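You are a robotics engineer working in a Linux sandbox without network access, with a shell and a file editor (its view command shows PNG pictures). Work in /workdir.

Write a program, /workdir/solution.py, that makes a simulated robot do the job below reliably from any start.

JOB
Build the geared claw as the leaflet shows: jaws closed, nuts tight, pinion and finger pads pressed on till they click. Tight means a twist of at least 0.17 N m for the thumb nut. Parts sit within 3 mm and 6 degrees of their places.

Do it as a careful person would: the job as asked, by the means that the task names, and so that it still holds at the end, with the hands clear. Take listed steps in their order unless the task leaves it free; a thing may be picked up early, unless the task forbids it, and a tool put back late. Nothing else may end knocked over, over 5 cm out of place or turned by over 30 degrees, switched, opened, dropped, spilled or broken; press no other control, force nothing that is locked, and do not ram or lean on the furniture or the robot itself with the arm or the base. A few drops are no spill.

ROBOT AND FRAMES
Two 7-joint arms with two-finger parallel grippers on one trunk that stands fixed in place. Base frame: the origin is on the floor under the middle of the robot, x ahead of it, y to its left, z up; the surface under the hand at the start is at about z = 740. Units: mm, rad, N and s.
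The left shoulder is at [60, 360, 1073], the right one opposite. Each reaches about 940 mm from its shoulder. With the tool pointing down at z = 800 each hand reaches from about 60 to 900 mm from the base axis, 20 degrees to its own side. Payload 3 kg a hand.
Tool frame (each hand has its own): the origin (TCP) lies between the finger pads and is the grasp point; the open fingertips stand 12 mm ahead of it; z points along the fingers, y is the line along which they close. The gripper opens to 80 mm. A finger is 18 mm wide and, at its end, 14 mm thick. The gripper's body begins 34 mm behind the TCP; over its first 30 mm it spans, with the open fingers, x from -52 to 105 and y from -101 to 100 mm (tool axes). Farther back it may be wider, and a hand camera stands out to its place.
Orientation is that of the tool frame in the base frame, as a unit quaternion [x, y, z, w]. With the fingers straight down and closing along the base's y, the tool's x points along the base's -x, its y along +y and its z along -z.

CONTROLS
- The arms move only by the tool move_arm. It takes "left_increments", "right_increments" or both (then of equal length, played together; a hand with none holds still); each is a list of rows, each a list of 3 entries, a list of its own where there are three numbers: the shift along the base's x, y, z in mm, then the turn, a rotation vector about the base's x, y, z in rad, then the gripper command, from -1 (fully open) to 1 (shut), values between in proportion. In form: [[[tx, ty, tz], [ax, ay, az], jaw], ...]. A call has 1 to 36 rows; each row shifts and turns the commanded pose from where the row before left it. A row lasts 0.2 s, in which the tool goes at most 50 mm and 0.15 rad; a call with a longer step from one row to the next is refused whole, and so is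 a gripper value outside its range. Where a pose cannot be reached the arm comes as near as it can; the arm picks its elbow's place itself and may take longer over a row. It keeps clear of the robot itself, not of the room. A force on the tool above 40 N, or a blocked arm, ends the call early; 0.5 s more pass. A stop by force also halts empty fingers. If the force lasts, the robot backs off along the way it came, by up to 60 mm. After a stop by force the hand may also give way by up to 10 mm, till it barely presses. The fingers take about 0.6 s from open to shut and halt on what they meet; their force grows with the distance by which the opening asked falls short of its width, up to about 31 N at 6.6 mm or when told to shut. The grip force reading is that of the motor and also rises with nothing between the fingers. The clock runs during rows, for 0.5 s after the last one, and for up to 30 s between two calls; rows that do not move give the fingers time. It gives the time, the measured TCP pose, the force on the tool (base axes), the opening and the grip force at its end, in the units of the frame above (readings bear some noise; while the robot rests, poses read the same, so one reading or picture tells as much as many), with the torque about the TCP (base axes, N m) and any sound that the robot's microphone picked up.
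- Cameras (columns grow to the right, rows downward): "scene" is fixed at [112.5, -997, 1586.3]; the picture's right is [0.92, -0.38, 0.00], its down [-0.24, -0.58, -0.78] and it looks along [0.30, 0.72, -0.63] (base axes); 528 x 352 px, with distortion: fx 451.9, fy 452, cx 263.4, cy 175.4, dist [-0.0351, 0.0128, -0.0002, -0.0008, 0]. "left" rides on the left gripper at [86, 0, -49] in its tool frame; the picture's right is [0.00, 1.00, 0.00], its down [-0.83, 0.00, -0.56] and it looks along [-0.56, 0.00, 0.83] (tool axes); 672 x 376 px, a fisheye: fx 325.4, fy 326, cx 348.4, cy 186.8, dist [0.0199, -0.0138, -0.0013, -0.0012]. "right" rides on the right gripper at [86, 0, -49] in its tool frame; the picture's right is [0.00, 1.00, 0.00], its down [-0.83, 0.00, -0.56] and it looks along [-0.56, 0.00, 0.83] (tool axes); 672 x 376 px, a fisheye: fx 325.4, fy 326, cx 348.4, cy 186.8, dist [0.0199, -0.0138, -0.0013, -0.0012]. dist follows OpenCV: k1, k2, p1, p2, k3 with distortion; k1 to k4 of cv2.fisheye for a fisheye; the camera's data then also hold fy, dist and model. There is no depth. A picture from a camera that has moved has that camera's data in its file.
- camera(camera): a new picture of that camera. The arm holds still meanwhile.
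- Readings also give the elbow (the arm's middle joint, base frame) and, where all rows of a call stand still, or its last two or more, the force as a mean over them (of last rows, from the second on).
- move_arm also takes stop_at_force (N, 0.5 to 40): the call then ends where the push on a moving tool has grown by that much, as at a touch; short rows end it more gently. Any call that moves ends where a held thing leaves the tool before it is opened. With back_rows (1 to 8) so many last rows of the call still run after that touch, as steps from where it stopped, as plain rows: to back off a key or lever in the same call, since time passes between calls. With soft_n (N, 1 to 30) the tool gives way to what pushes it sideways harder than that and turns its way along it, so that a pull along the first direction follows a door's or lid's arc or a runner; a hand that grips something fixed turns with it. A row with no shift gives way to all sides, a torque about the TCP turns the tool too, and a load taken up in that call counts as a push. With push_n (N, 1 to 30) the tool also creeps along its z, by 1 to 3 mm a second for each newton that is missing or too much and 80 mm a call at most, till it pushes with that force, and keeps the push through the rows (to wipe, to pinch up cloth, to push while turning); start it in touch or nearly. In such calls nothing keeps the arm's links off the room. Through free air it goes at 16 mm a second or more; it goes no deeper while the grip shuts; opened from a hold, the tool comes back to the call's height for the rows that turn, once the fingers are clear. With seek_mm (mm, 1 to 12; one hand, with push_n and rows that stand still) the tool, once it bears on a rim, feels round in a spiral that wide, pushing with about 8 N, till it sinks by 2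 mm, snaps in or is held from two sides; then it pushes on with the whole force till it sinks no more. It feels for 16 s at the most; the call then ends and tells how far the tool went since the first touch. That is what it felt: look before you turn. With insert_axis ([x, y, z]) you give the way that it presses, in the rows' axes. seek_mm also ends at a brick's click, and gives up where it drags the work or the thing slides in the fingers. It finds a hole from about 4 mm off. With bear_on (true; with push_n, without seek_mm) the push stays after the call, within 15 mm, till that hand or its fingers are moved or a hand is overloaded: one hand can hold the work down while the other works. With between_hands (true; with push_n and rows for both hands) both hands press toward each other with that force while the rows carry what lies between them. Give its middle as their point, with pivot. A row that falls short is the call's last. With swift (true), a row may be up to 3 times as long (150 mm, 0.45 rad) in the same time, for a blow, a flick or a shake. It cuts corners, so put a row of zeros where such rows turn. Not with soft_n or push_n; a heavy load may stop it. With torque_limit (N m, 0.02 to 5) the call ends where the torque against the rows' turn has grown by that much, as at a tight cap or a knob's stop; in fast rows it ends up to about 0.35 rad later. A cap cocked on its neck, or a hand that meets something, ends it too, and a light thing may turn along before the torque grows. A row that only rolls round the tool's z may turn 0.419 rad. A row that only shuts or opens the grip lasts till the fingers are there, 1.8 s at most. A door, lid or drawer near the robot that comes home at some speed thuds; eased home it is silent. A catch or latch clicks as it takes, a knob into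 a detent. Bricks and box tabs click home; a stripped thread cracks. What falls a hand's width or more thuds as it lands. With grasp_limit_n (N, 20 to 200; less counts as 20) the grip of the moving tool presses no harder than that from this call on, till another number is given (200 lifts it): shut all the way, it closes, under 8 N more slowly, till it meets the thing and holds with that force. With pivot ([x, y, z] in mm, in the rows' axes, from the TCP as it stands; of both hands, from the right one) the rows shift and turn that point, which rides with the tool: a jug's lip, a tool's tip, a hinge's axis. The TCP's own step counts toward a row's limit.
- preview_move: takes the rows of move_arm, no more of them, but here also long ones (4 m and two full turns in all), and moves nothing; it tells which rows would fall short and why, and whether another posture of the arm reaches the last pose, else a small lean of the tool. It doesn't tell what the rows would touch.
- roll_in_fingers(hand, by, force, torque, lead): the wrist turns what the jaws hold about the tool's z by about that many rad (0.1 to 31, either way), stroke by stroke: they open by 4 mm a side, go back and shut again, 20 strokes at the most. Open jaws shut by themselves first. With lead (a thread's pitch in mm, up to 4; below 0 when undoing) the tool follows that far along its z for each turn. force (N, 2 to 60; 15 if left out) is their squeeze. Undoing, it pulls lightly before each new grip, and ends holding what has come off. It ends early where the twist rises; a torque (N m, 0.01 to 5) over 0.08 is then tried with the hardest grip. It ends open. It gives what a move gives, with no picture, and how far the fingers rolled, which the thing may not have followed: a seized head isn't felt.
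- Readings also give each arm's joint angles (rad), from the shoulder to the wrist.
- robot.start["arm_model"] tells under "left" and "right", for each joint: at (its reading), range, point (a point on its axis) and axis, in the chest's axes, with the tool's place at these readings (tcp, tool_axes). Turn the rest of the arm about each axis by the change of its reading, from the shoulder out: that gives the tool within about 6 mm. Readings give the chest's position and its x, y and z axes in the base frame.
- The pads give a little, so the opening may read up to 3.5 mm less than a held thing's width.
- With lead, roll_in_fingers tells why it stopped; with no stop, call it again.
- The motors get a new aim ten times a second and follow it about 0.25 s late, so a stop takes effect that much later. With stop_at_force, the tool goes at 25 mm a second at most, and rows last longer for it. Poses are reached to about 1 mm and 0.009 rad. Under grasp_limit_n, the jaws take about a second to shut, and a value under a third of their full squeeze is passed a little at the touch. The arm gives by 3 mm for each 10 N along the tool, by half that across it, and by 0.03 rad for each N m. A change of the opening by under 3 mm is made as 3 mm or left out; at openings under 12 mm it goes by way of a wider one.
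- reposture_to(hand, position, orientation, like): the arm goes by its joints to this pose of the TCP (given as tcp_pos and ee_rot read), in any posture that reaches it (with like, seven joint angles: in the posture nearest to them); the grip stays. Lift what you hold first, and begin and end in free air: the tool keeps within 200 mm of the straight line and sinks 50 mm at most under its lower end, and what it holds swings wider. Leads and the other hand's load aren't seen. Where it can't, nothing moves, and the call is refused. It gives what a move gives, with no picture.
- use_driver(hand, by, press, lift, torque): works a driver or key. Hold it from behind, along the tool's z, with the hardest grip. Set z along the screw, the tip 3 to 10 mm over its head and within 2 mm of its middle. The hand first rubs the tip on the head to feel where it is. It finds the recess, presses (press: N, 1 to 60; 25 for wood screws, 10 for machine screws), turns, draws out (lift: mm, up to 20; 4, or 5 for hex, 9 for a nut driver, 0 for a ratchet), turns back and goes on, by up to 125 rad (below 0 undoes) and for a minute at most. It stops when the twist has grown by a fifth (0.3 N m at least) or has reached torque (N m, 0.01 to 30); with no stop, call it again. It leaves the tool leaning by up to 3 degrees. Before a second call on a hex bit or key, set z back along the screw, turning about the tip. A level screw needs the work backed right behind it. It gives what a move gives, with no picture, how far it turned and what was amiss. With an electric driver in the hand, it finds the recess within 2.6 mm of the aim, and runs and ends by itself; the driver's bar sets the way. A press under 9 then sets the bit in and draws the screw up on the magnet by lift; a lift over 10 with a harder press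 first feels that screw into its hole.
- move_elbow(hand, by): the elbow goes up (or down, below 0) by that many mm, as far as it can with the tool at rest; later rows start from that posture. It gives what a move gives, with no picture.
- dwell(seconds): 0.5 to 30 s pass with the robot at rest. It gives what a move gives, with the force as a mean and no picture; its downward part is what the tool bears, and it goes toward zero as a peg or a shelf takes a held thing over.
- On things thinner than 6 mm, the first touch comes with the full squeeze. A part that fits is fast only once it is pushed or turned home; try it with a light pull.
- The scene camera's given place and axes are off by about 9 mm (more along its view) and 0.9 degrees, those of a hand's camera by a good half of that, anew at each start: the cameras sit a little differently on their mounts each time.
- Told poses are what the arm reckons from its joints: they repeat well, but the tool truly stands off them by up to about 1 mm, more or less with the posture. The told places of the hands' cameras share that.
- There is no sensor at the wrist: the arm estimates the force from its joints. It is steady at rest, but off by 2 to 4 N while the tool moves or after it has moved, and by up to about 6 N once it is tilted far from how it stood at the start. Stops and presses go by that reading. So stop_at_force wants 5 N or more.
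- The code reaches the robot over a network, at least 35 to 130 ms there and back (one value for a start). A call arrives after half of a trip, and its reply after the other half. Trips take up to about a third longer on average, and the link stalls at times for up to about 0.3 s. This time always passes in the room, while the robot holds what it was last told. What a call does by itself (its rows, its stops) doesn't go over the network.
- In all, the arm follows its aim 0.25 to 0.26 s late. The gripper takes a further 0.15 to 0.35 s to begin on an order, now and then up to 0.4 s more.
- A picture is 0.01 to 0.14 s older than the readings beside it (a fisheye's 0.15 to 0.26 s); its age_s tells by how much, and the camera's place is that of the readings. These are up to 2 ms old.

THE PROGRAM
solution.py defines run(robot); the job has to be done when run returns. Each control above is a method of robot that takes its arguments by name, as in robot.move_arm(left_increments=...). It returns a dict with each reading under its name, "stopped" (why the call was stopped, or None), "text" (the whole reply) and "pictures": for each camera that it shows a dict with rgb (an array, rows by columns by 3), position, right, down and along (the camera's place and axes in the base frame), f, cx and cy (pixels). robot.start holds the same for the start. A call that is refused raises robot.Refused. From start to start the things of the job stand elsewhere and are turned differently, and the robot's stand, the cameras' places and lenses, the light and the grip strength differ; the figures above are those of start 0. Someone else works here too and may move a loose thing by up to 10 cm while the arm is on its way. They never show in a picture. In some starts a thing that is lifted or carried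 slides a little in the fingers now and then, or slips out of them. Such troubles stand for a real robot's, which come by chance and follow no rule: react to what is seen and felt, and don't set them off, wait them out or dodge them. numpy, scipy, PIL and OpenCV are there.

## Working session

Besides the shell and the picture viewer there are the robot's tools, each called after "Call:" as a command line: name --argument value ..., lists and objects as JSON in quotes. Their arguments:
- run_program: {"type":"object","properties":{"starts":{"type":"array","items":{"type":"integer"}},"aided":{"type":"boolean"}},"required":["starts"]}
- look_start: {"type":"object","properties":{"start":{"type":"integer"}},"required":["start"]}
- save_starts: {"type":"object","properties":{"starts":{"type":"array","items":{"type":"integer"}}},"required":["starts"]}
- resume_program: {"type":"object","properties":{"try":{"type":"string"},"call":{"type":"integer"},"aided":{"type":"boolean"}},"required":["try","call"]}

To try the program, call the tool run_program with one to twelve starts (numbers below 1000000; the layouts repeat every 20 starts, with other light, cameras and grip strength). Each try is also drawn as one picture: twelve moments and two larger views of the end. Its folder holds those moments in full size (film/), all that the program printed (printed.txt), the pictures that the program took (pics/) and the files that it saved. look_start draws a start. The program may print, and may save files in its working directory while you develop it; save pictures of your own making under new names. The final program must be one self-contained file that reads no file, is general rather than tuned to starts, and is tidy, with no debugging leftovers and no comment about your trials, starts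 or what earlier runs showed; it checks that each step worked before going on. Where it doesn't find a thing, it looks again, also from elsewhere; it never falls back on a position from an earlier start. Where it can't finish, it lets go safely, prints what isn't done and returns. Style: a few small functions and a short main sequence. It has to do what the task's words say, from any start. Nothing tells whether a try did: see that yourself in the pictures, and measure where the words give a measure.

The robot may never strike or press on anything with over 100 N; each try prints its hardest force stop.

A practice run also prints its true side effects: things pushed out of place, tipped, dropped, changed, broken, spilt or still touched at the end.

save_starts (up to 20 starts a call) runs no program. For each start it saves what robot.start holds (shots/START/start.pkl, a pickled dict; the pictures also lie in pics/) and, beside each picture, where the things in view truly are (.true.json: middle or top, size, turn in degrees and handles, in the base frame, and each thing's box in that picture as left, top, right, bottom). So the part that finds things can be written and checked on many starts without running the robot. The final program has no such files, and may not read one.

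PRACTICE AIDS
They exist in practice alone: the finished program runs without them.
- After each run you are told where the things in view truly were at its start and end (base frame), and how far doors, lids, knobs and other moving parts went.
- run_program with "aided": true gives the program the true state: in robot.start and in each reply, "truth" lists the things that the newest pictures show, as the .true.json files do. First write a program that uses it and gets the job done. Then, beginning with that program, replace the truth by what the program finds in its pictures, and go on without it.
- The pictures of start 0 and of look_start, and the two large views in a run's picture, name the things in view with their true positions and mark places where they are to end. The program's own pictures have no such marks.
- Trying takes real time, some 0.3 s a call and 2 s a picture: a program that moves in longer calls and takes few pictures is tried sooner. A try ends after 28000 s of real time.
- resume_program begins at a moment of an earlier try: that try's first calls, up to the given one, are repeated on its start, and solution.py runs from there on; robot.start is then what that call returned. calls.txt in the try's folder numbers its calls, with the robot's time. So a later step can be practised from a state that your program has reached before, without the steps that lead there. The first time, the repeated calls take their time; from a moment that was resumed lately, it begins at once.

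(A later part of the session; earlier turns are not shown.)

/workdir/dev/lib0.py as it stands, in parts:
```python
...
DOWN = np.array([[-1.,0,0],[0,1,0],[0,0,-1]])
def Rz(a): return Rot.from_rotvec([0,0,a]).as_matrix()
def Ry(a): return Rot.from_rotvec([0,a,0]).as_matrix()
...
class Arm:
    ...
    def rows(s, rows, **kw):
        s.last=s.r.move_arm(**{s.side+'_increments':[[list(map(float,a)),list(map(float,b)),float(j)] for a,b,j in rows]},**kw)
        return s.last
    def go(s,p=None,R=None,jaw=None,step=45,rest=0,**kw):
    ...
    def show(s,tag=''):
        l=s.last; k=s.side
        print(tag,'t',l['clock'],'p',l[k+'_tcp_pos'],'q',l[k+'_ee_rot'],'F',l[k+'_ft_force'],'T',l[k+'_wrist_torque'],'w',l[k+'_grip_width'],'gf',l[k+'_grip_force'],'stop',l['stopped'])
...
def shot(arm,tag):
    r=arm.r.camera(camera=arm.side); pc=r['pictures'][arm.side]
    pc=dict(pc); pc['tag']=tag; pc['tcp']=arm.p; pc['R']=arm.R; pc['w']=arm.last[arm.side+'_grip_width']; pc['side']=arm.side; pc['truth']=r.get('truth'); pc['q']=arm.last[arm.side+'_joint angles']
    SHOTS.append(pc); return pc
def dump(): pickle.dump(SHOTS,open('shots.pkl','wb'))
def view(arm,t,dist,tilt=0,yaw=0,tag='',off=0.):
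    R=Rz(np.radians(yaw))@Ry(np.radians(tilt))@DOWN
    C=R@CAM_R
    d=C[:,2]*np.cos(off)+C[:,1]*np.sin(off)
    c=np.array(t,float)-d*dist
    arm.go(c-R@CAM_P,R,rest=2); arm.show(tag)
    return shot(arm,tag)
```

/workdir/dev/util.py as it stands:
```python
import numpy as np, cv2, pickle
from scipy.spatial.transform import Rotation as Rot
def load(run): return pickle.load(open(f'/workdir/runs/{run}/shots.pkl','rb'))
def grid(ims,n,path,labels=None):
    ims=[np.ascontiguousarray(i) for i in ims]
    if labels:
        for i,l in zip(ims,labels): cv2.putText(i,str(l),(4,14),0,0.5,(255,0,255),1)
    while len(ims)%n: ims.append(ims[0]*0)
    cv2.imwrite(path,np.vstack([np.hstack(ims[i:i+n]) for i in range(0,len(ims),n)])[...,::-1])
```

View /workdir/v/a.png

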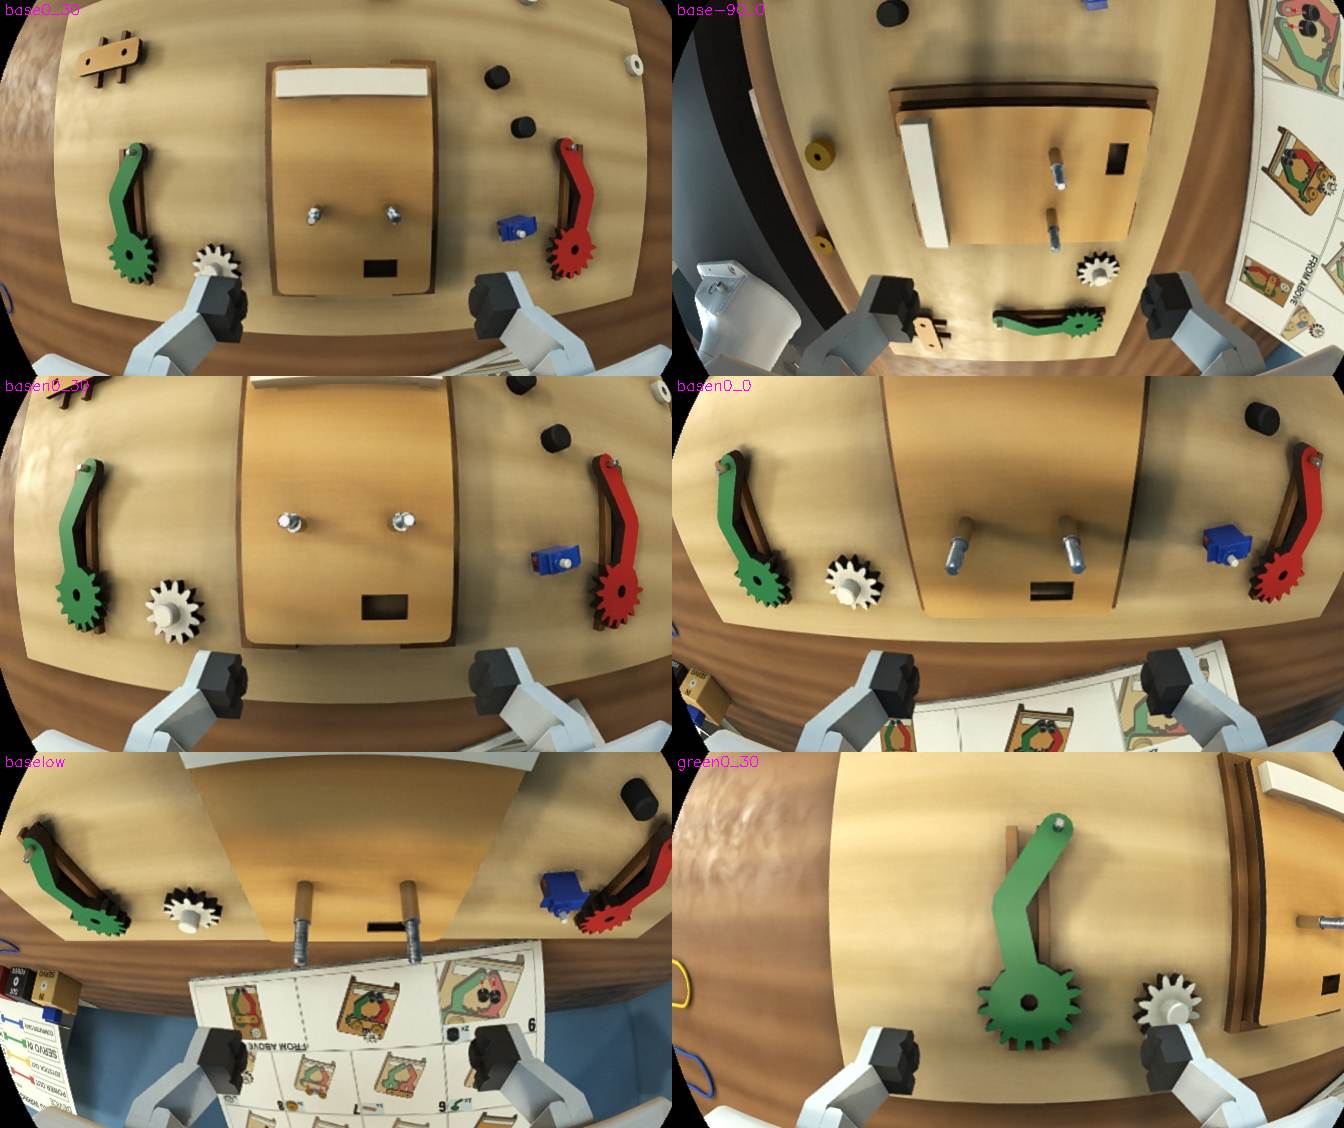

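View /workdir/v/b.png

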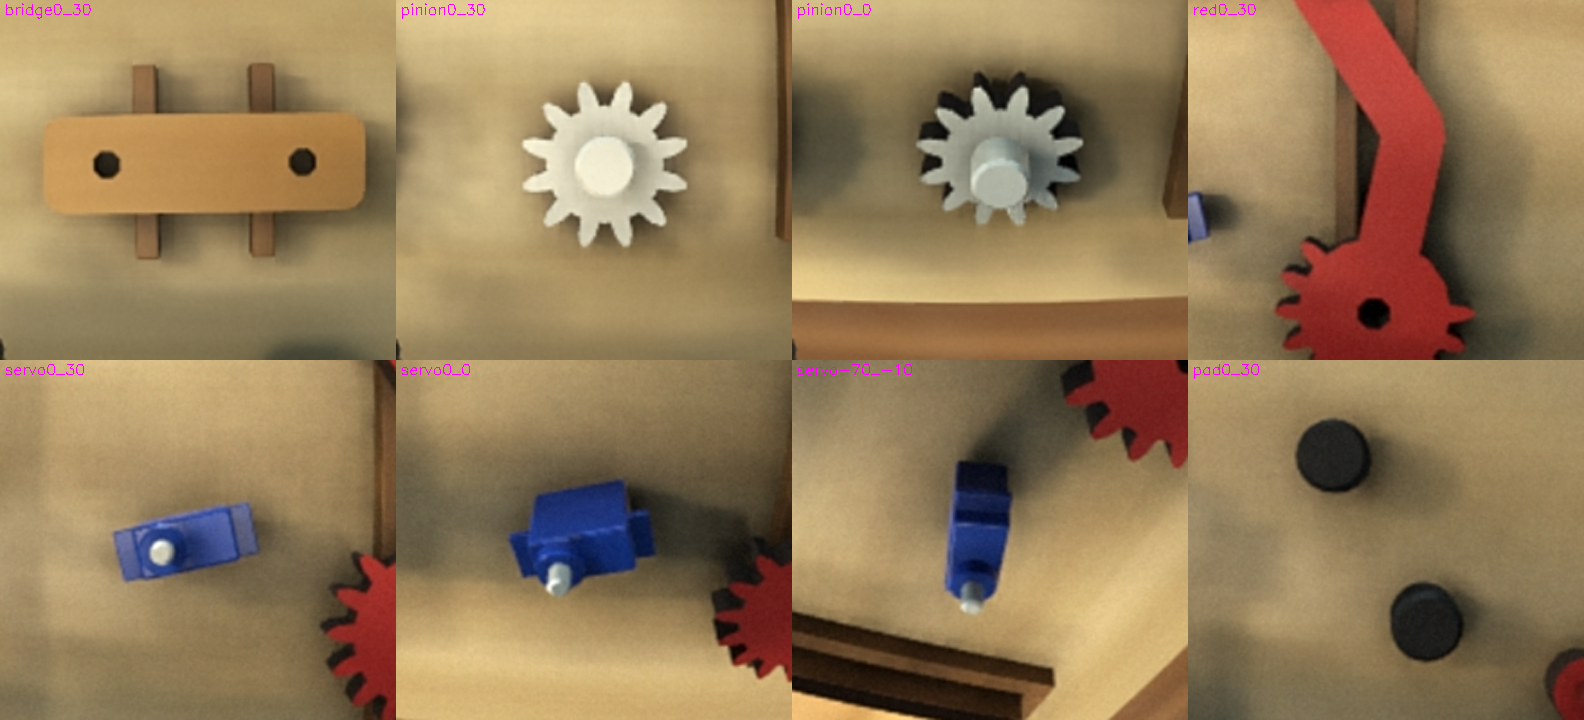

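```bash
cd /workdir/dev; cat >> util.py <<'EOF'
def cam(pc,cal=np.zeros(6)):
    C=np.array([pc['right'],pc['down'],pc['along']],float).T
    u,_,vt=np.linalg.svd(C); C=u@vt
    return np.array(pc['position'])+C@cal[:3], C@Rot.from_rotvec(cal[3:]/100).as_matrix()
def proj(pc,P,cal=np.zeros(6)):
    p,C=cam(pc,cal); X=(np.asarray(P,float)-p)@C
    r=np.hypot(X[...,0],X[...,1])+1e-9; th=np.arctan2(r,X[...,2]); k=pc['dist']; t2=th*th
    d=th*(1+t2*(k[0]+t2*(k[1]+t2*(k[2]+t2*k[3]))))/r
    return np.stack([pc['f']*d*X[...,0]+pc['cx'],pc['fy']*d*X[...,1]+pc['cy']],-1)
def ray(pc,uv,cal=np.zeros(6)):
    p,C=cam(pc,cal); uv=np.asarray(uv,float)
    x=(uv[...,0]-pc['cx'])/pc['f']; y=(uv[...,1]-pc['cy'])/pc['fy']; d=np.hypot(x,y)+1e-12; th=d.copy(); k=pc['dist']
    for _ in range(8):
        t2=th*th; th=d/(1+t2*(k[0]+t2*(k[1]+t2*(k[2]+t2*k[3]))))
    return p,np.stack([np.sin(th)*x/d,np.sin(th)*y/d,np.cos(th)],-1)@C.T
def ortho(pc,c,half,res,cal=np.zeros(6)):
    hx,hy=half if hasattr(half,'__len__') else (half,half)
    xs=c[0]+np.arange(hx,-hx-1e-6,-res); ys=c[1]+np.arange(hy,-hy-1e-6,-res)
    P=np.stack(np.broadcast_arrays(xs[:,None],ys[None,:],np.full((1,1),float(c[2]))),-1)
    uv=proj(pc,P,cal).astype(np.float32)
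    return cv2.remap(pc['rgb'],uv[...,0],uv[...,1],cv2.INTER_CUBIC)
def ticks(im,half,res,step=10):
    hx,hy=half if hasattr(half,'__len__') else (half,half)
    im=im.copy()
    for x in np.arange(-200,201,step):
        r=int(round((hx-x)/res))
        if 0<=r<im.shape[0]: im[r,::3]=(0,255,255); cv2.putText(im,str(x),(0,r-2),0,0.35,(0,255,255),1)
        c=int(round((hy-x)/res))
        if 0<=c<im.shape[1]: im[::3,c]=(0,255,255); cv2.putText(im,str(x),(c+2,10),0,0.35,(0,255,255),1)
    return im
EOF
cat > ba0.py <<'EOF'
from util import *
from scipy.optimize import least_squares
S=load('004_start0')
def tracks(V,cal,feats):
    obs=[]
    for fi,P in enumerate(feats):
        ref=None
        pat=[]
        for vi,s in enumerate(V):
            uv=proj(s,P,cal); p,_=cam(s,cal)
            if not(25<uv[0]<647 and 20<uv[1]<(360 if 260<uv[0]<450 else 260)): continue
            d=P-p; q=-d[2]/np.linalg.norm(d)**2
            if -d[2]/np.linalg.norm(d)>0.6: pat.append((q,vi))
        if len(pat)<3: continue
        pat.sort(reverse=True)
        T=ortho(V[pat[0][1]],P,6,0.2,cal).astype(np.float32)
        for q,vi in pat:
            I=ortho(V[vi],P,14,0.2,cal).astype(np.float32)
            m=cv2.matchTemplate(I,T,cv2.TM_CCOEFF_NORMED); _,mx,_,(c,r)=cv2.minMaxLoc(m)
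            if mx>0.8 and 0<r<m.shape[0]-1 and 0<c<m.shape[1]-1:
                Q=P+np.array([-(r-40)*.2,-(c-40)*.2,0]); obs.append((fi,vi,*proj(V[vi],Q,cal)))
    return np.array(obs)
if __name__=='__main__':
    grid([ticks(ortho(S[i],(470,-120,780),(95,65),0.25),(95,65),0.25) for i in (1,6,4)],3,'../v/a.png')
EOF
python3 ba0.py
```

```text
(no output)
```

View /workdir/v/a.png

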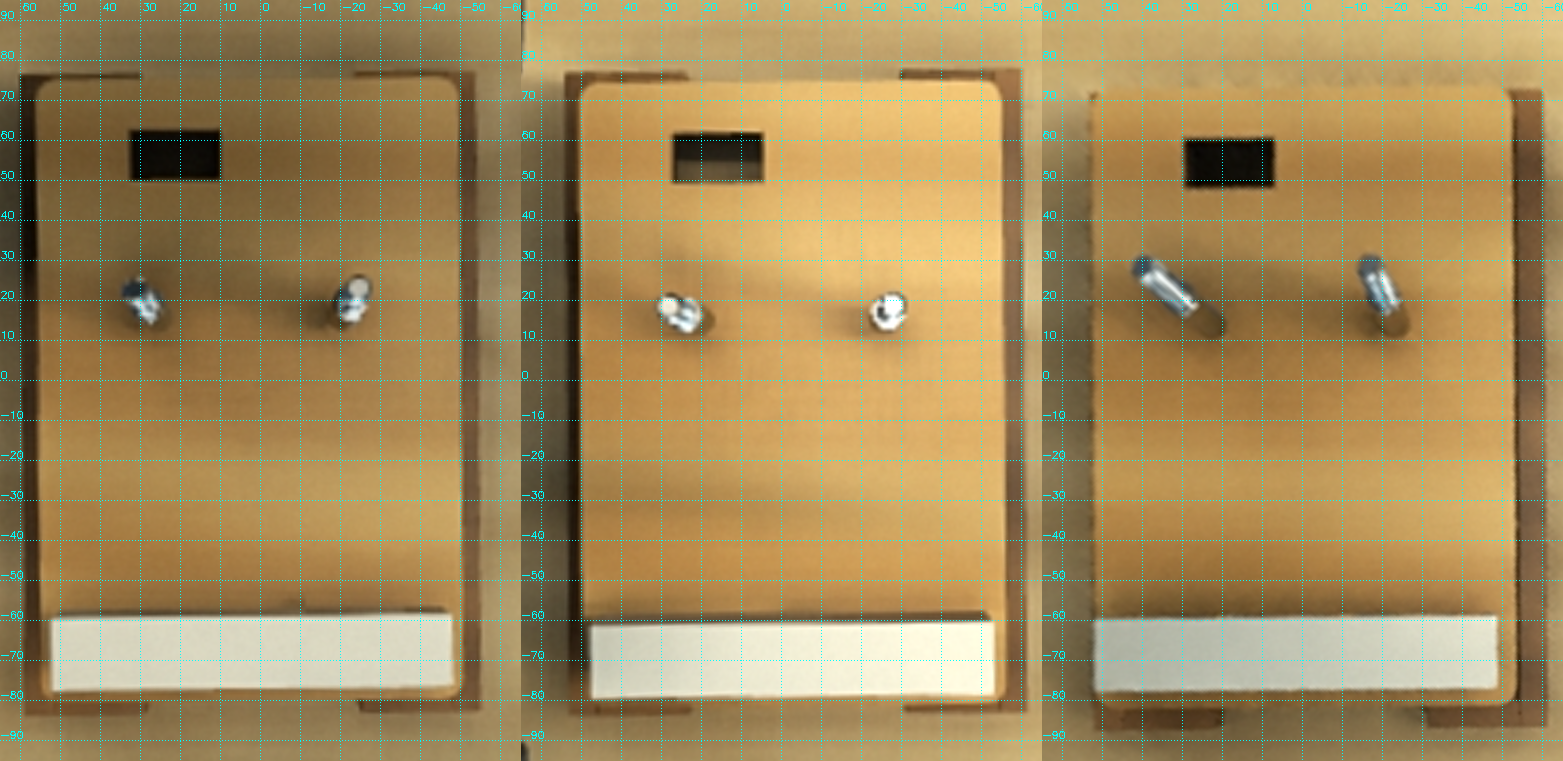

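```bash
cd /workdir/dev; cat >> util.py <<'EOF'
from scipy.optimize import least_squares
def seg(a,b,n,m=0.1):
    a=np.array(a,float); b=np.array(b,float); t=np.linspace(m,1-m,n)[:,None]
    return np.hstack([a+(b-a)*t,np.tile((b-a)/np.linalg.norm(b-a),(n,1))])
def rect(x0,x1,y0,y1,z,nx,ny,m=0.1):
    return np.vstack([seg((x0,y0,z),(x1,y0,z),nx,m),seg((x1,y0,z),(x1,y1,z),ny,m),seg((x1,y1,z),(x0,y1,z),nx,m),seg((x0,y1,z),(x0,y0,z),ny,m)])
def circ(x,y,z,r,n,a0=0,a1=2*np.pi):
    a=a0+(np.arange(n)+.5)/n*(a1-a0)
    return np.stack([x+r*np.cos(a),y+r*np.sin(a),z+0*a,-np.sin(a),np.cos(a),0*a],1)
def place(E,x,y,a,z=0):
    R=Rot.from_rotvec([0,0,a]).as_matrix()
    return np.hstack([E[:,:3]@R.T+[x,y,z],E[:,3:]@R.T])
def free(uv):
    u,v=uv[...,0],uv[...,1]
    return (u>30)&(u<650)&(v>5)&(v<370)&((v<262)|((u>258)&(u<460)))
def edges(pc,E,cal,reach,img=None):
    uv=proj(pc,E[:,:3],cal); t=proj(pc,E[:,:3]+0.3*E[:,3:],cal)-uv; t/=np.linalg.norm(t,axis=1)[:,None]+1e-12
    n=np.stack([-t[:,1],t[:,0]],1); s=np.arange(-reach-1,reach+1.01,0.25)
    if img is None: img=pc['rgb'].astype(np.float32)
    prof=0
    for k in (-1,0,1):
        Q=(uv[:,None]+k*t[:,None]+s[None,:,None]*n[:,None]).astype(np.float32)
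        prof=prof+cv2.remap(img,Q[...,0],Q[...,1],cv2.INTER_CUBIC)/3
    g=np.linalg.norm(np.atleast_3d(prof[:,6:]-prof[:,:-6]),axis=2); s=s[3:-3]
    i=np.argmax(g*np.exp(-0.5*(s/reach)**2),1)
    for _ in range(4):
        i=np.clip(i,1,len(s)-2); k=np.arange(len(i)); i=i+(g[k,i+1]>g[k,i])-1*((g[k,i-1]>g[k,i])&(g[k,i+1]<=g[k,i]))
    i=np.clip(i,1,len(s)-2); a,b,c=g[k,i-1],g[k,i],g[k,i+1]
    d=s[i]+0.25*np.clip(0.5*(a-c)/np.minimum(a-2*b+c,-1e-6),-1,1)
    ok=free(uv)&(b>12)&(b>=a)&(b>=c)
    return uv+d[:,None]*n,n,ok
def fitall(V,model,x0,prior,reaches,verbose=True):
    keys=list(x0); x=np.array([x0[k] for k in keys],float); xi=x.copy(); sg=np.array([prior.get(k,5.) for k in keys])
    def un(x):
        d=dict(zip(keys,x)); return d,np.array([d.get(f'c{i}',0) for i in range(6)])
    for reach in reaches:
        d,cal=un(x); M=[edges(v,model(d,v),cal,reach) for v in V]
        def res(x):
            d,cal=un(x)
            return np.concatenate([((proj(v,model(d,v)[:,:3],cal)-q)*n).sum(1)[ok] for v,(q,n,ok) in zip(V,M)]+[0.3*(x-xi)/sg])
        r=least_squares(res,x,loss='soft_l1' if reach>3 else 'cauchy',f_scale=max(0.3,reach/8),max_nfev=15); x=r.x
        if verbose: print(reach,len(r.fun),np.median(abs(r.fun)).round(3))
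    d,cal=un(x); return d,cal
def overlay(v,E,cal,z=3,box=None):
    im=cv2.resize(v['rgb'],None,fx=z,fy=z,interpolation=cv2.INTER_CUBIC); uv=proj(v,E[:,:3],cal)
    for u in (uv+.5)*z-.5: cv2.circle(im,(int(u[0]*16),int(u[1]*16)),16,(0,255,255),-1,cv2.LINE_AA,4)
    if box:
        c=(uv.mean(0)+.5)*z; im=cv2.getRectSubPix(im,box,(float(int(c[0])),float(int(c[1]))))
    return im
EOF
cat > m1.py <<'EOF'
from util import *
S=load('004_start0'); V=S[:11]
def model(d,v):
    E=np.vstack([rect(d['sx0'],d['sx1'],d['sy0'],d['sy1'],d['z'],6,10),rect(d['wx0'],d['wx1'],-d['wy'],d['wy'],d['wz'],6,24),
      rect(d['px0'],d['px1'],-d['py'],d['py'],d['z'],24,20)])
    return place(E,470,d['y'],d['a']/100)
x0=dict(c0=0,c1=0,c2=0,c3=0,c4=0,c5=0,y=-120,a=0,z=780,sx0=49,sx1=62,sy0=7,sy1=31,wx0=-78,wx1=-60,wy=50,wz=790,px0=-80,px1=75,py=53)
d,cal=fitall(V,model,x0,{},[8,8,5,5,3,2,2]); print({k:round(v,2) for k,v in d.items()})
grid([overlay(V[i],model(d,V[i]),cal,2,(660,560)) for i in (0,3,4,7)],2,'../v/a.png')
np.save('cal0R.npy',cal)
EOF
python3 m1.py
```

```text
8 1485 0.455
8 1754 0.282
5 1752 0.252
5 1755 0.252
3 1692 0.215
2 1704 0.209
2 1706 0.21
{'c0': np.float64(-3.21), 'c1': np.float64(2.26), 'c2': np.float64(-7.21), 'c3': np.float64(0.0), 'c4': np.float64(-0.13), 'c5': np.float64(0.91), 'y': np.float64(-120.8), 'a': np.float64(-0.0), 'z': np.float64(778.92), 'sx0': np.float64(54.74), 'sx1': np.float64(67.81), 'sy0': np.float64(7.03), 'sy1': np.float64(30.71), 'wx0': np.float64(-74.81), 'wx1': np.float64(-56.82), 'wy': np.float64(49.83), 'wz': np.float64(789.41), 'px0': np.float64(-79.5), 'px1': np.float64(81.02), 'py': np.float64(54.95)}
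```

View /workdir/v/a.png

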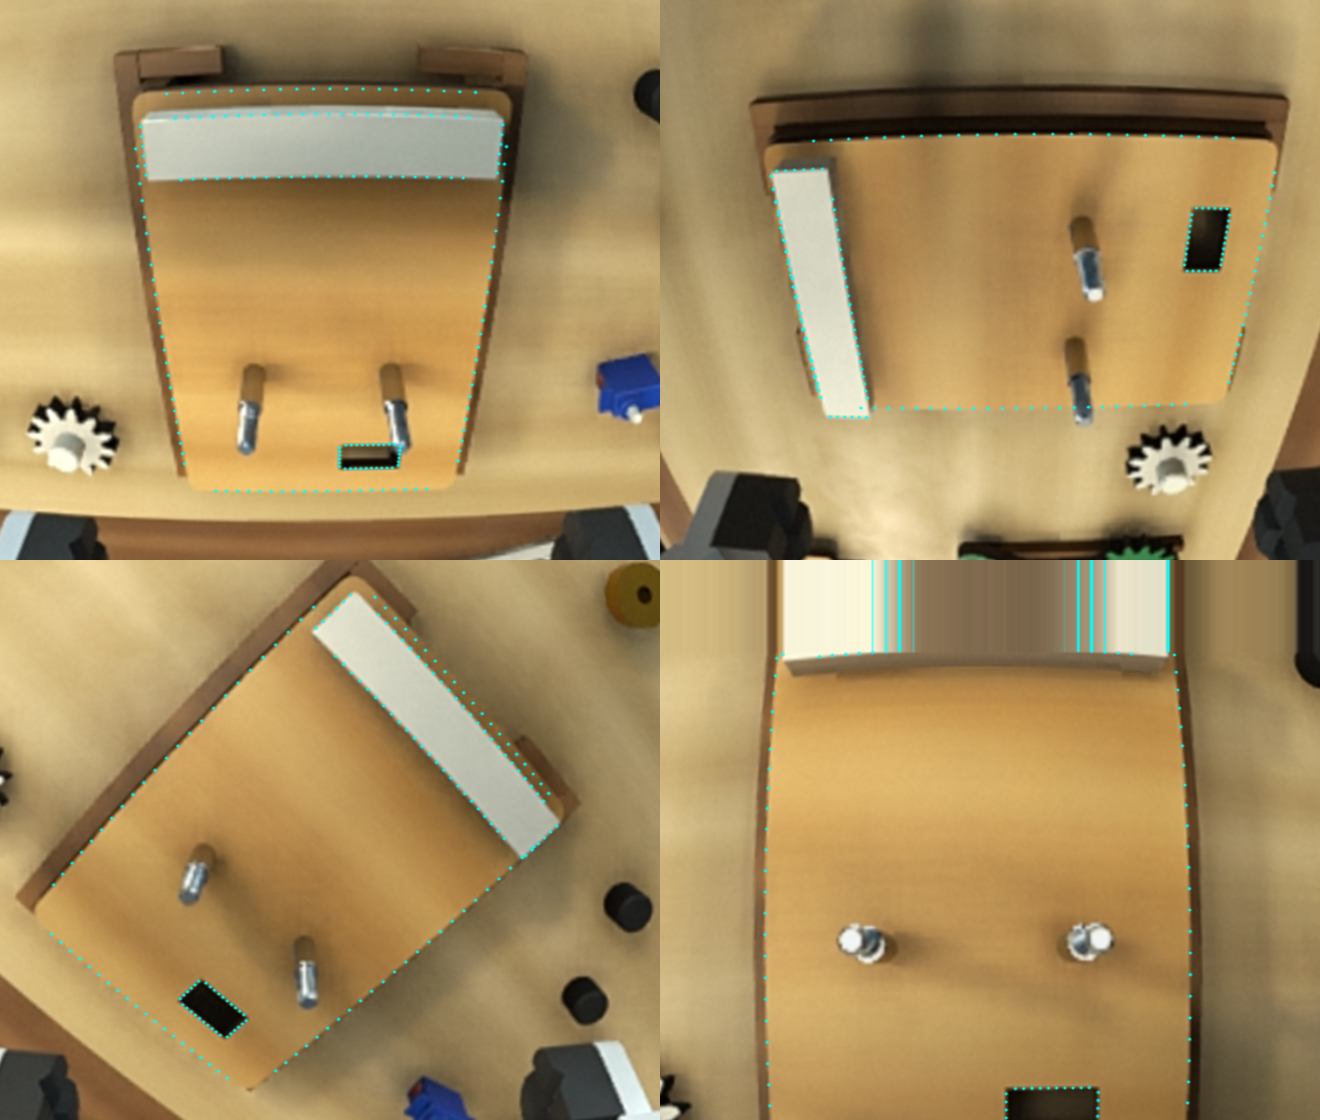

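```bash
cd /workdir/dev; cat > m2.py <<'EOF'
from util import *
S=load('004_start0'); cal=np.load('cal0R.npy')
a=ticks(ortho(S[12],(496,-310.8,769.3),(66,34),0.125,cal),(66,34),0.125)
b=ticks(ortho(S[14],(496,-310.8,769.3),(66,34),0.125,cal),(66,34),0.125)
def vert(v,c,half,res,cal,axis=1):
    hs=np.arange(half[1],-half[1]-1e-6,-res); zs=np.arange(half[0],-half[0]-1e-6,-res)
    P=np.zeros((len(zs),len(hs),3))+c; P[...,2]+=zs[:,None]; P[...,axis]+=hs[None]
    uv=proj(v,P,cal).astype(np.float32); return cv2.remap(v['rgb'],uv[...,0],uv[...,1],cv2.INTER_CUBIC)
c=ticks(vert(S[11],(470+20,-120.8,800),(33,34),0.125,cal),(33,34),0.125)
d=ticks(ortho(S[7],(470+20,-120.8,816.3),(33,34),0.125,cal),(33,34),0.125)
cv2.imwrite('../v/a.png',np.hstack([a,b,np.vstack([c,d])[:a.shape[0]]])[...,::-1])
EOF
python3 m2.py
```

```text
(no output)
```

View /workdir/v/a.png

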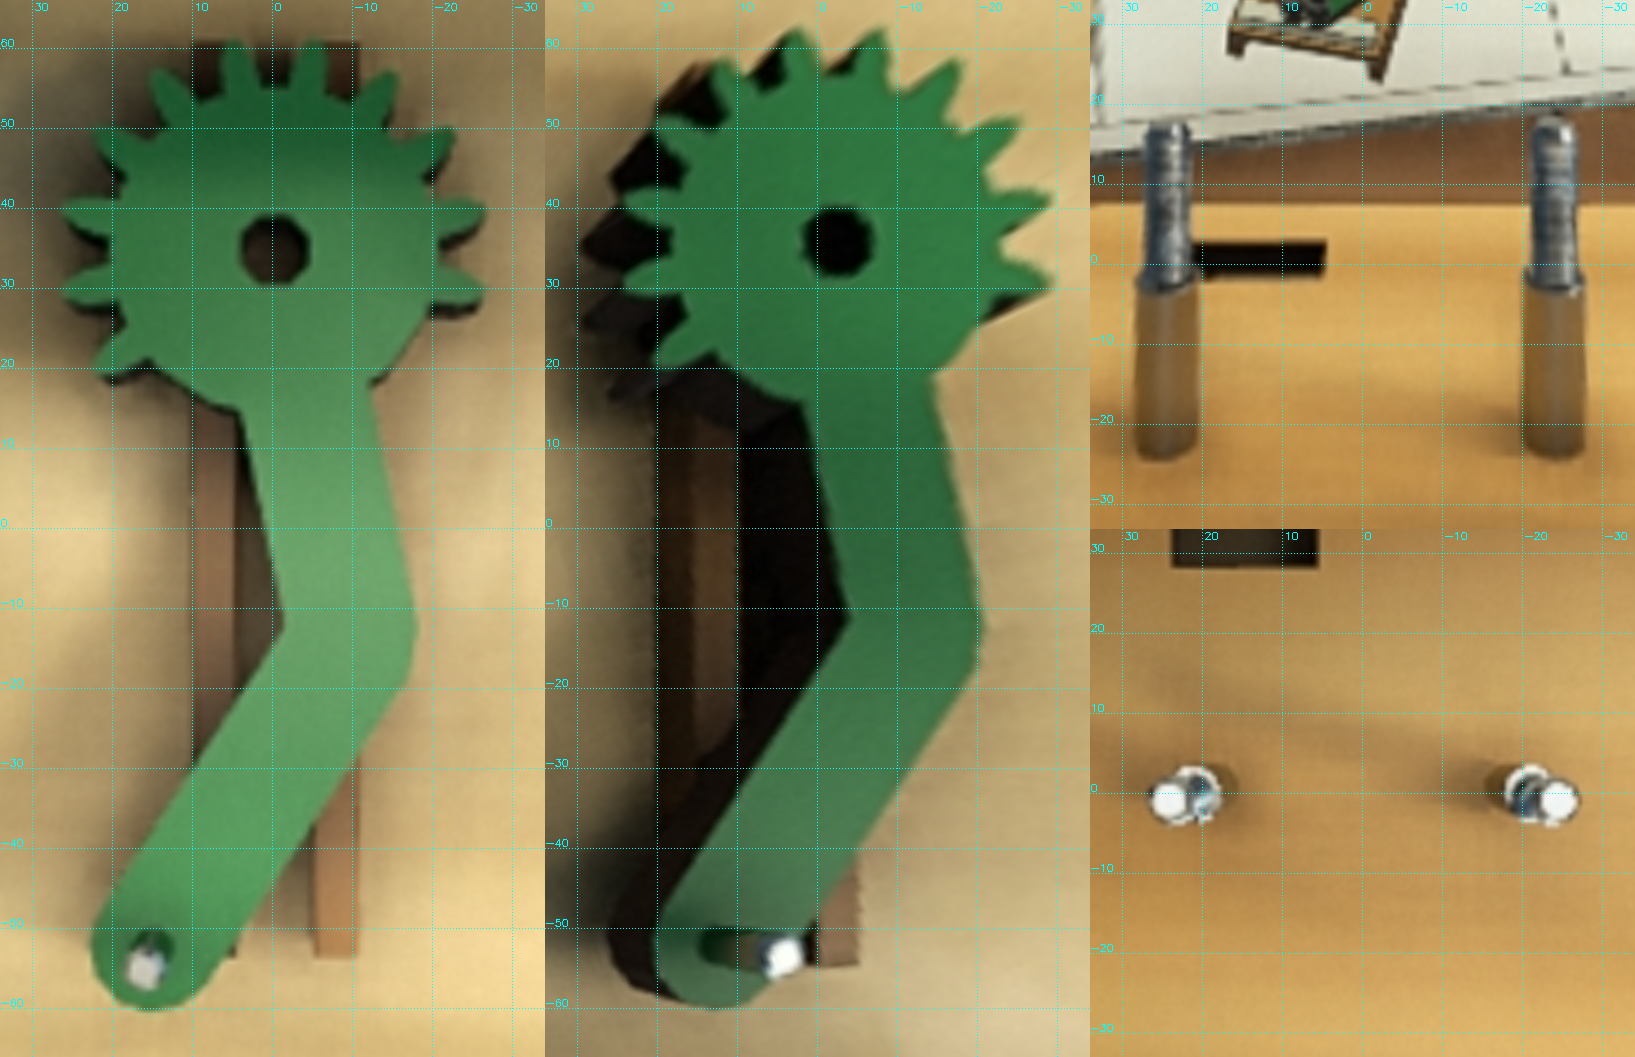

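```bash
cd /workdir/dev; cat > m3.py <<'EOF'
from util import *
import util
S=load('004_start0'); cal=np.load('cal0R.npy')
def teeth(angs,r0,r1,w0,w1,z):
    E=[]
    for a in angs:
        for s in (1,-1): E.append(place(seg((r0,s*w0/2,z),(r1,s*w1/2,z),2,0.25),0,0,np.radians(a)))
        E.append(place(circ(0,0,z,r0-.5,1,-.01,.01),0,0,np.radians(a+(angs[1]-angs[0])/2)))
    return np.vstack(E)
def limb(a,b,w,z,n,m):
    a=np.array(a); b=np.array(b); t=(b-a)/np.linalg.norm(b-a); nn=np.array([-t[1],t[0]])
    return np.vstack([seg((*(a+s*nn*w/2),z),(*(b+s*nn*w/2),z),n,m) for s in (1,-1)])
def jaw(d,sg,angs):
    z=d['z']; e=np.array([d['ex'],sg*d['ey']]); t=np.array([d['tx'],sg*d['ty']])
    return np.vstack([teeth(angs,d['r0'],26,d['w0'],d['w1'],z),limb(e*.42,e,d['w'],z,8,.12),limb(e,t,d['w'],z,10,.12),circ(0,0,z,d['h'],12),circ(*t,z,d['w']/2,6,2,4.3)])
def chan(v,f):
    v=dict(v); v['rgb']=f(v['rgb'].astype(np.float32)); return v
c0={f'c{i}':cal[i] for i in range(6)}; pr={f'c{i}':1e-3 for i in range(6)}
gr=lambda I:2*np.clip(I[...,1]-I[...,0],0,60)
x0=dict(c0,x=530.7,y=-311,a=0,z=772,ex=-48,ey=-9.5,tx=-86.5,ty=15,w=16,r0=21,w0=4.5,w1=2,h=4.3)
m=lambda d,v:place(jaw(d,1,np.arange(-101.25,124,22.5)),d['x'],d['y'],0)
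d,_=fitall([chan(v,gr) for v in S[12:15]],m,x0,pr,[4,3,2,2],0); print('green',{k:round(float(v),2) for k,v in d.items() if k[0]!='c'})
x0=dict(c0,x=355,y=-341,a=0,z=768,hx=12,hy=40,s=24,h=3.3)
m=lambda d,v:place(np.vstack([rect(-d['hx'],d['hx'],-d['hy'],d['hy'],d['z'],5,15,.2),circ(0,d['s'],d['z'],d['h'],12),circ(0,-d['s'],d['z'],d['h'],12)]),d['x'],d['y'],d['a']/100)
d,_=fitall(S[15:18],m,x0,pr,[4,3,2,2],0); print('bridge',{k:round(float(v),2) for k,v in d.items() if k[0]!='c'})
x0=dict(c0,x=540,y=-231,a=0,z=764,r0=15,w0=4.5,w1=2,zh=774,h=7)
m=lambda d,v:place(np.vstack([teeth(np.arange(15,360,30),d['r0'],20,d['w0'],d['w1'],d['z']),circ(0,0,d['zh'],d['h'],24)]),d['x'],d['y'],d['a']/100)
d,_=fitall([chan(v,lambda I:I[...,2]) for v in S[18:21]],m,x0,pr,[4,3,2,2],0); print('pinion',{k:round(float(v),2) for k,v in d.items() if k[0]!='c'})
rd=lambda I:np.clip(I[...,0]-2*I[...,1],0,60)*2
x0=dict({f'c{i}':0 for i in range(6)},x=530.7,y=70,a=0,z=772,ex=-48,ey=-9.5,tx=-86.5,ty=15,w=16,r0=21,w0=4.5,w1=2,h=4.3)
m=lambda d,v:place(jaw(d,-1,np.arange(-135,91,22.5)),d['x'],d['y'],d['a']/100)
d,cl=fitall([chan(v,rd) for v in S[21:30]],m,x0,dict(z=.01,c3=.5,c4=.5,c5=.5),[15,12,8,6,4,3,2,2],0); print('red',{k:round(float(v),2) for k,v in d.items()})
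np.save('cal0L.npy',cl)
def vert(v,c,half,res,cal,h):
    hs=np.arange(half[1],-half[1]-1e-6,-res); zs=np.arange(half[0],-half[0]-1e-6,-res)
    P=np.zeros((len(zs),len(hs),3))+c+hs[None,:,None]*np.array(h); P[...,2]+=zs[:,None]
    uv=proj(v,P,cal).astype(np.float32); return cv2.remap(v['rgb'],uv[...,0],uv[...,1],cv2.INTER_CUBIC)
a=np.radians(103); h=np.array([np.cos(a),np.sin(a),0]); n=np.array([-h[1],h[0],0])
G=[ticks(ortho(S[24],(508,9,772),25,0.1,cl),25,.1,5),ticks(vert(S[25],np.array([508,9,774])+6*n,(25,25),.1,cl,h),25,.1,5),ticks(vert(S[25],np.array([508,9,774]),(25,25),.1,cl,h),25,.1,5),
 ticks(ortho(S[21],(530.7,70,772),(25,25),0.1,cl),25,.1,5),overlay(S[23],m(d,0),cl,3,(501,501)),ticks(ortho(S[27],(429,17,769),25,0.1,cl),25,.1,5)]
grid(G,3,'../v/a.png')
EOF
python3 m3.py
```

```text
green {'x': 529.99, 'y': -310.95, 'a': 0.0, 'z': 771.73, 'ex': -47.96, 'ey': -9.86, 'tx': -85.44, 'ty': 14.59, 'w': 15.95, 'r0': 20.79, 'w0': 5.01, 'w1': 2.34, 'h': 4.14}
bridge {'x': 355.16, 'y': -340.75, 'a': -0.12, 'z': 769.11, 'hx': 12.01, 'hy': 39.99, 's': 23.97, 'h': 3.31}
pinion {'x': 540.12, 'y': -231.13, 'a': -0.02, 'z': 763.76, 'r0': 14.79, 'w0': 4.93, 'w1': 2.86, 'zh': 773.72, 'h': 6.96}
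red {'c0': 1.78, 'c1': -2.57, 'c2': -1.09, 'c3': -0.16, 'c4': 0.47, 'c5': -1.14, 'x': 529.92, 'y': 70.34, 'a': -0.03, 'z': 770.36, 'ex': -48.31, 'ey': -9.82, 'tx': -85.52, 'ty': 14.88, 'w': 15.89, 'r0': 20.52, 'w0': 4.73, 'w1': 1.9, 'h': 3.62}
```

View /workdir/v/a.png

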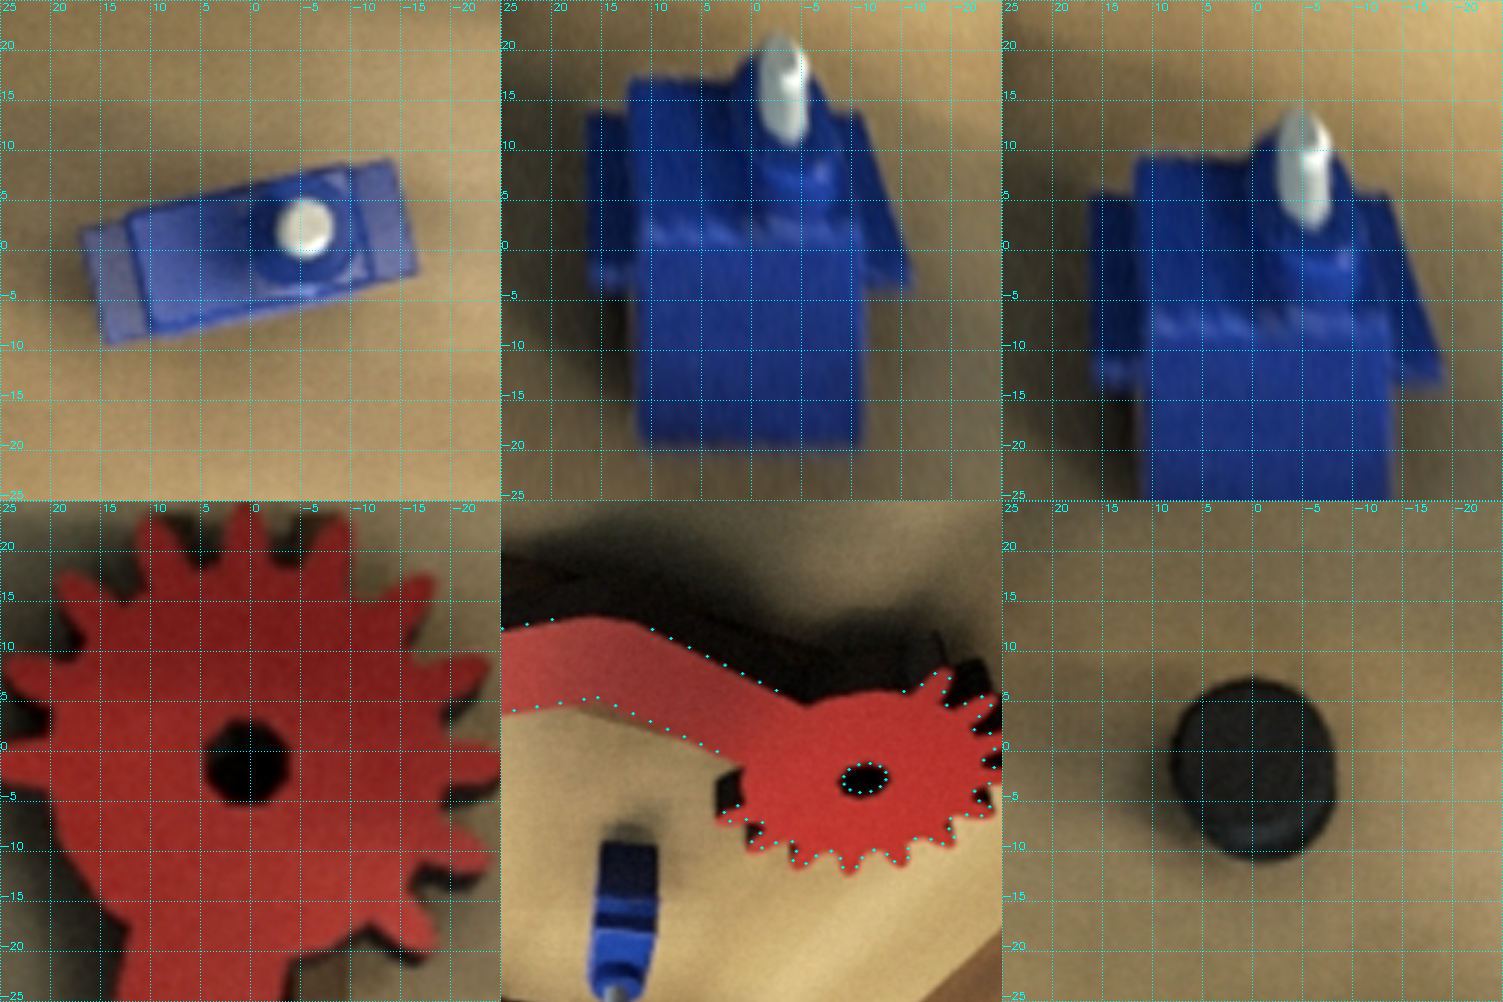

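```bash
cd /workdir && cat >> dev/lib0.py <<'EOF'
def T(yaw,tilt=0): return Rz(np.radians(yaw))@Ry(np.radians(tilt))@DOWN
def J(w): return 1-w/40
def txt(l): 
    return ' | '.join(x for x in l['text'].split('\n') if not x.startswith(('left_','right_','chest','clock','left joints','right joints')))
def pick(a,p,yaw,w,tag):
    p=np.array(p,float)
    a.go([*a.p[:2],900]); a.go([p[0],p[1],900],T(yaw/2),jaw=J(w+14)); a.go(p+[0,0,45],T(yaw),rest=2); shot(a,tag+'_pre')
    a.go(p,T(yaw),step=12,stop_at_force=8); a.show(tag+' down')
    a.go(jaw=1,rest=3); a.show(tag+' shut'); print(txt(a.last))
    a.go([p[0],p[1],860],step=25,rest=2); a.show(tag+' up'); shot(a,tag+'_held')
def insert(a,p,yaw,h,tag,push=12,w=30):
    p=np.array(p,float)
    a.go([p[0],p[1],860],T(yaw),rest=1); a.go(p+[0,0,h],T(yaw),rest=2); a.show(tag+' over'); shot(a,tag+'_over')
    a.go(p-[0,0,1],step=3,stop_at_force=7); a.show(tag+' in'); print(txt(a.last), 'left',a.p[2]-p[2])
    if a.p[2]-p[2]>1.5:
        a.rows([((0,0,0),(0,0,0),1)]*3,push_n=push,seek_mm=4); a.show(tag+' seek'); print(txt(a.last),'left',a.p[2]-p[2])
    shot(a,tag+'_in')
    a.go(jaw=J(w),rest=3); a.show(tag+' open'); a.go(a.p+[0,0,60],step=20,rest=2); shot(a,tag+'_done')
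EOF
cat > dev/e3.py <<'EOF'
def run(robot):
    L=Arm(robot,'left'); A=Arm(robot,'right')
    L.go([450,450,1000])
    A.go([450,-250,950],rest=2)
    for k in range(5):
        A.rows([((0,0,20),(0,0,0),-1),((0,0,-20),(0,0,0),-1),((0,0,0),(0,0,0),-1),((0,0,0),(0,0,0),-1)]); p=A.p
        r=robot.camera(camera='right'); print(p, r.get('right_tcp_pos'), r['pictures']['right']['position'], r['pictures']['right']['along'])
    print(r['text'])
    B=np.array([470,-120.8,0])
    try:
        pick(A,(508,8.2,770.5+12),-77,12,'servo')
        A.go([520,-50,880],T(0))
        insert(A,B+(61.2,18.8,780.5+12),90,20,'servo',w=22)
        A.go([450,-400,1000],T(0))
        B=np.array([470,-119.7,0])
        pick(L,(305,36.3,755.5+12),0,22,'sp1'); insert(L,B+(19,24,781.5+12),0,42,'sp1',w=30)
        pick(L,(354,170.3,755.5+12),0,22,'sp2'); insert(L,B+(19,-24,781.5+12),-90,42,'sp2',w=30)
        pick(L,(530-32,70.3+6.6,763+12),-11.6,16,'red'); insert(L,B+(19-32,24+6.6,791+12),-11.6,32,'red',w=26)
        L.go([450,350,1000],T(0))
        B=np.array([470,-120.8,0])
        pick(A,(530-32,-310.9-6.6,763+12),11.6,16,'green'); insert(A,B+(19-32,-24-6.6,791+12),11.6,32,'green',w=26)
        pick(A,(355,-340.8,762.7+12),90,24,'bridge'); insert(A,B+(19,0,800.7+12),90,22,'bridge',w=34)
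        view(A,(480,-120,790),170,10,0,'end')
    finally: dump()
EOF
cat dev/lib0.py dev/e3.py > solution.py
```

```text
(no output)
```

Call:
run_program --starts '[0]' --aided true

```text
start 0: the program ran to its end; ended at 183 s after 118 calls; force stops 0; side effects: none; picture: runs/005_start0/film.png
truly, at the start (base frame, mm): micro servo middle [508.0, 9.0, 770.0], turned 103.0 degrees; bridge plate middle [355.0, -340.0, 765.0], turned -90.0 degrees; red jaw middle [496.0, 70.0, 771.0], turned -90.0 degrees; nylon spacer middle [305.0, 36.0, 759.0], turned -141.0 degrees; green jaw middle [496.0, -310.0, 771.0], turned -90.0 degrees; nylon spacer middle [354.0, 170.0, 759.0], turned -56.0 degrees; white pinion middle [540.0, -230.0, 764.0], turned -90.0 degrees; thumb nut middle [264.0, -208.0, 746.0], turned 109.0 degrees; finger pad middle [429.0, 17.0, 761.0], turned -142.0 degrees; thumb nut middle [311.0, -100.0, 760.0], turned 11.0 degrees; finger pad middle [390.0, -5.0, 761.0], turned 90.0 degrees; orange t-shirt middle [912.0, 301.0, 1085.0], its own corners (two of the hem, then the upper outer ends) [[885.0, 343.0, 1051.0], [922.0, 304.0, 1051.0], [888.0, 192.0, 1051.0], [878.0, 270.0, 1051.0]], the middle of its top edge [897.0, 279.0, 1120.0], 16% lying open; claw base middle [470.0, -120.0, 786.0], turned -90.0 degrees; claw project board middle [440.0, -120.0, 751.0], turned -90.0 degrees; geared claw leaflet middle [775.0, -108.0, 873.0], turned -73.0 degrees
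truly, at the end (base frame, mm): micro servo middle [531.0, -100.0, 778.0], turned -90.0 degrees; bridge plate middle [488.0, -118.0, 801.0], turned -90.0 degrees; red jaw middle [454.0, -94.0, 798.0], turned -91.0 degrees; green jaw middle [454.0, -142.0, 798.0], turned -91.0 degrees; nylon spacer middle [488.0, -143.0, 783.0], turned -148.0 degrees; white pinion middle [540.0, -230.0, 764.0], turned -90.0 degrees; thumb nut middle [264.0, -208.0, 746.0], turned 109.0 degrees; finger pad middle [429.0, 17.0, 761.0], turned -142.0 degrees; thumb nut middle [311.0, -100.0, 760.0], turned 11.0 degrees; finger pad middle [390.0, -5.0, 761.0], turned 90.0 degrees; claw base middle [469.0, -119.0, 786.0], turned -90.0 degrees; claw project board middle [440.0, -120.0, 751.0], turned -90.0 degrees; geared claw leaflet middle [775.0, -108.0, 873.0], turned -73.0 degrees
.2, 1.5] T [0.01, -0.1, 0.09] w 15.3 gf 30.6 stop stopped in row 3 (right hand): it sank and bears again, or is held from two sides; the commanded pose is now the measured one
the right tool went since the first touch: [-1.3, 2.2, -9.9] | stopped in row 3 (right hand): it sank and bears again, or is held from two sides; the commanded pose is now the measured one left -2.1000000000000227
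green open t 152.3 p [457.0, -149.3, 800.9] q [-0.098, 0.995, 0.001, -0.012] F [-0.1, 0.3, 0.5] T [0.0, -0.06, 0.09] w 26.2 gf 0.0 stop None
bridge down t 163.2 p [354.5, -340.6, 774.2] q [-0.707, 0.707, -0.002, 0.002] F [0.2, 0.4, 0.8] T [-0.14, 0.03, -0.01] w 38.2 gf 0.0 stop None
bridge shut t 164.9 p [354.5, -340.5, 774.3] q [-0.707, 0.707, -0.002, 0.002] F [0.3, 0.4, 0.7] T [-0.14, 0.03, -0.01] w 23.0 gf 31.4 stop None

bridge up t 166.7 p [354.7, -341.2, 860.3] q [-0.707, 0.707, -0.002, 0.002] F [-0.3, 0.6, -0.4] T [-0.06, -0.13, -0.07] w 23.0 gf 31.5 stop None
bridge over t 169.9 p [489.8, -120.9, 834.2] q [-0.706, 0.708, 0.001, -0.001] F [0.2, -0.1, 0.6] T [0.1, 0.01, 0.14] w 22.8 gf 30.9 stop None
stopped stopped in row 4 (right hand): the force on the tool changed by as much as was asked; the commanded pose now lies on the row's line, as far along as the tool got
bridge in t 171.2 p [489.8, -121.1, 829.5] q [-0.707, 0.708, 0.001, -0.001] F [-0.5, 0.6, 0.2] T [-0.02, -0.06, 0.02] w 22.8 gf 30.4 stop stopped in row 4 (right hand): the force on the tool changed by as much as was asked; the commanded pose now lies on the row's line, as far along as the tool got
stopped in row 4 (right hand): the force on the tool changed by as much as was asked; the commanded pose now lies on the row's line, as far along as the tool got left 16.799999999999955
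bridge seek t 176.4 p [488.0, -118.8, 810.7] q [-0.706, 0.708, -0.001, 0.0] F [0.2, -0.1, 1.8] T [0.04, 0.15, 0.1] w 23.0 gf 30.4 stop stopped in row 3 (right hand): it sank and bears again, or is held from two sides; the commanded pose is now the measured one
the right tool went since the first touch: [-1.9, 2.1, -18.9] | stopped in row 3 (right hand): it sank and bears again, or is held from two sides; the commanded pose is now the measured one left -2.0
bridge open t 178.1 p [488.0, -118.9, 810.7] q [-0.706, 0.708, -0.001, 0.001] F [1.7, 0.4, -0.5] T [-0.05, 0.17, 0.02] w 33.9 gf 0.0 stop None
end t 183.0 p [486.4, -119.1, 882.5] q [0.001, 0.996, 0.002, -0.088] F [1.0, 0.2, -1.0] T [0.02, 0.19, -0.12] w 33.9 gf 0.1 stop None
```

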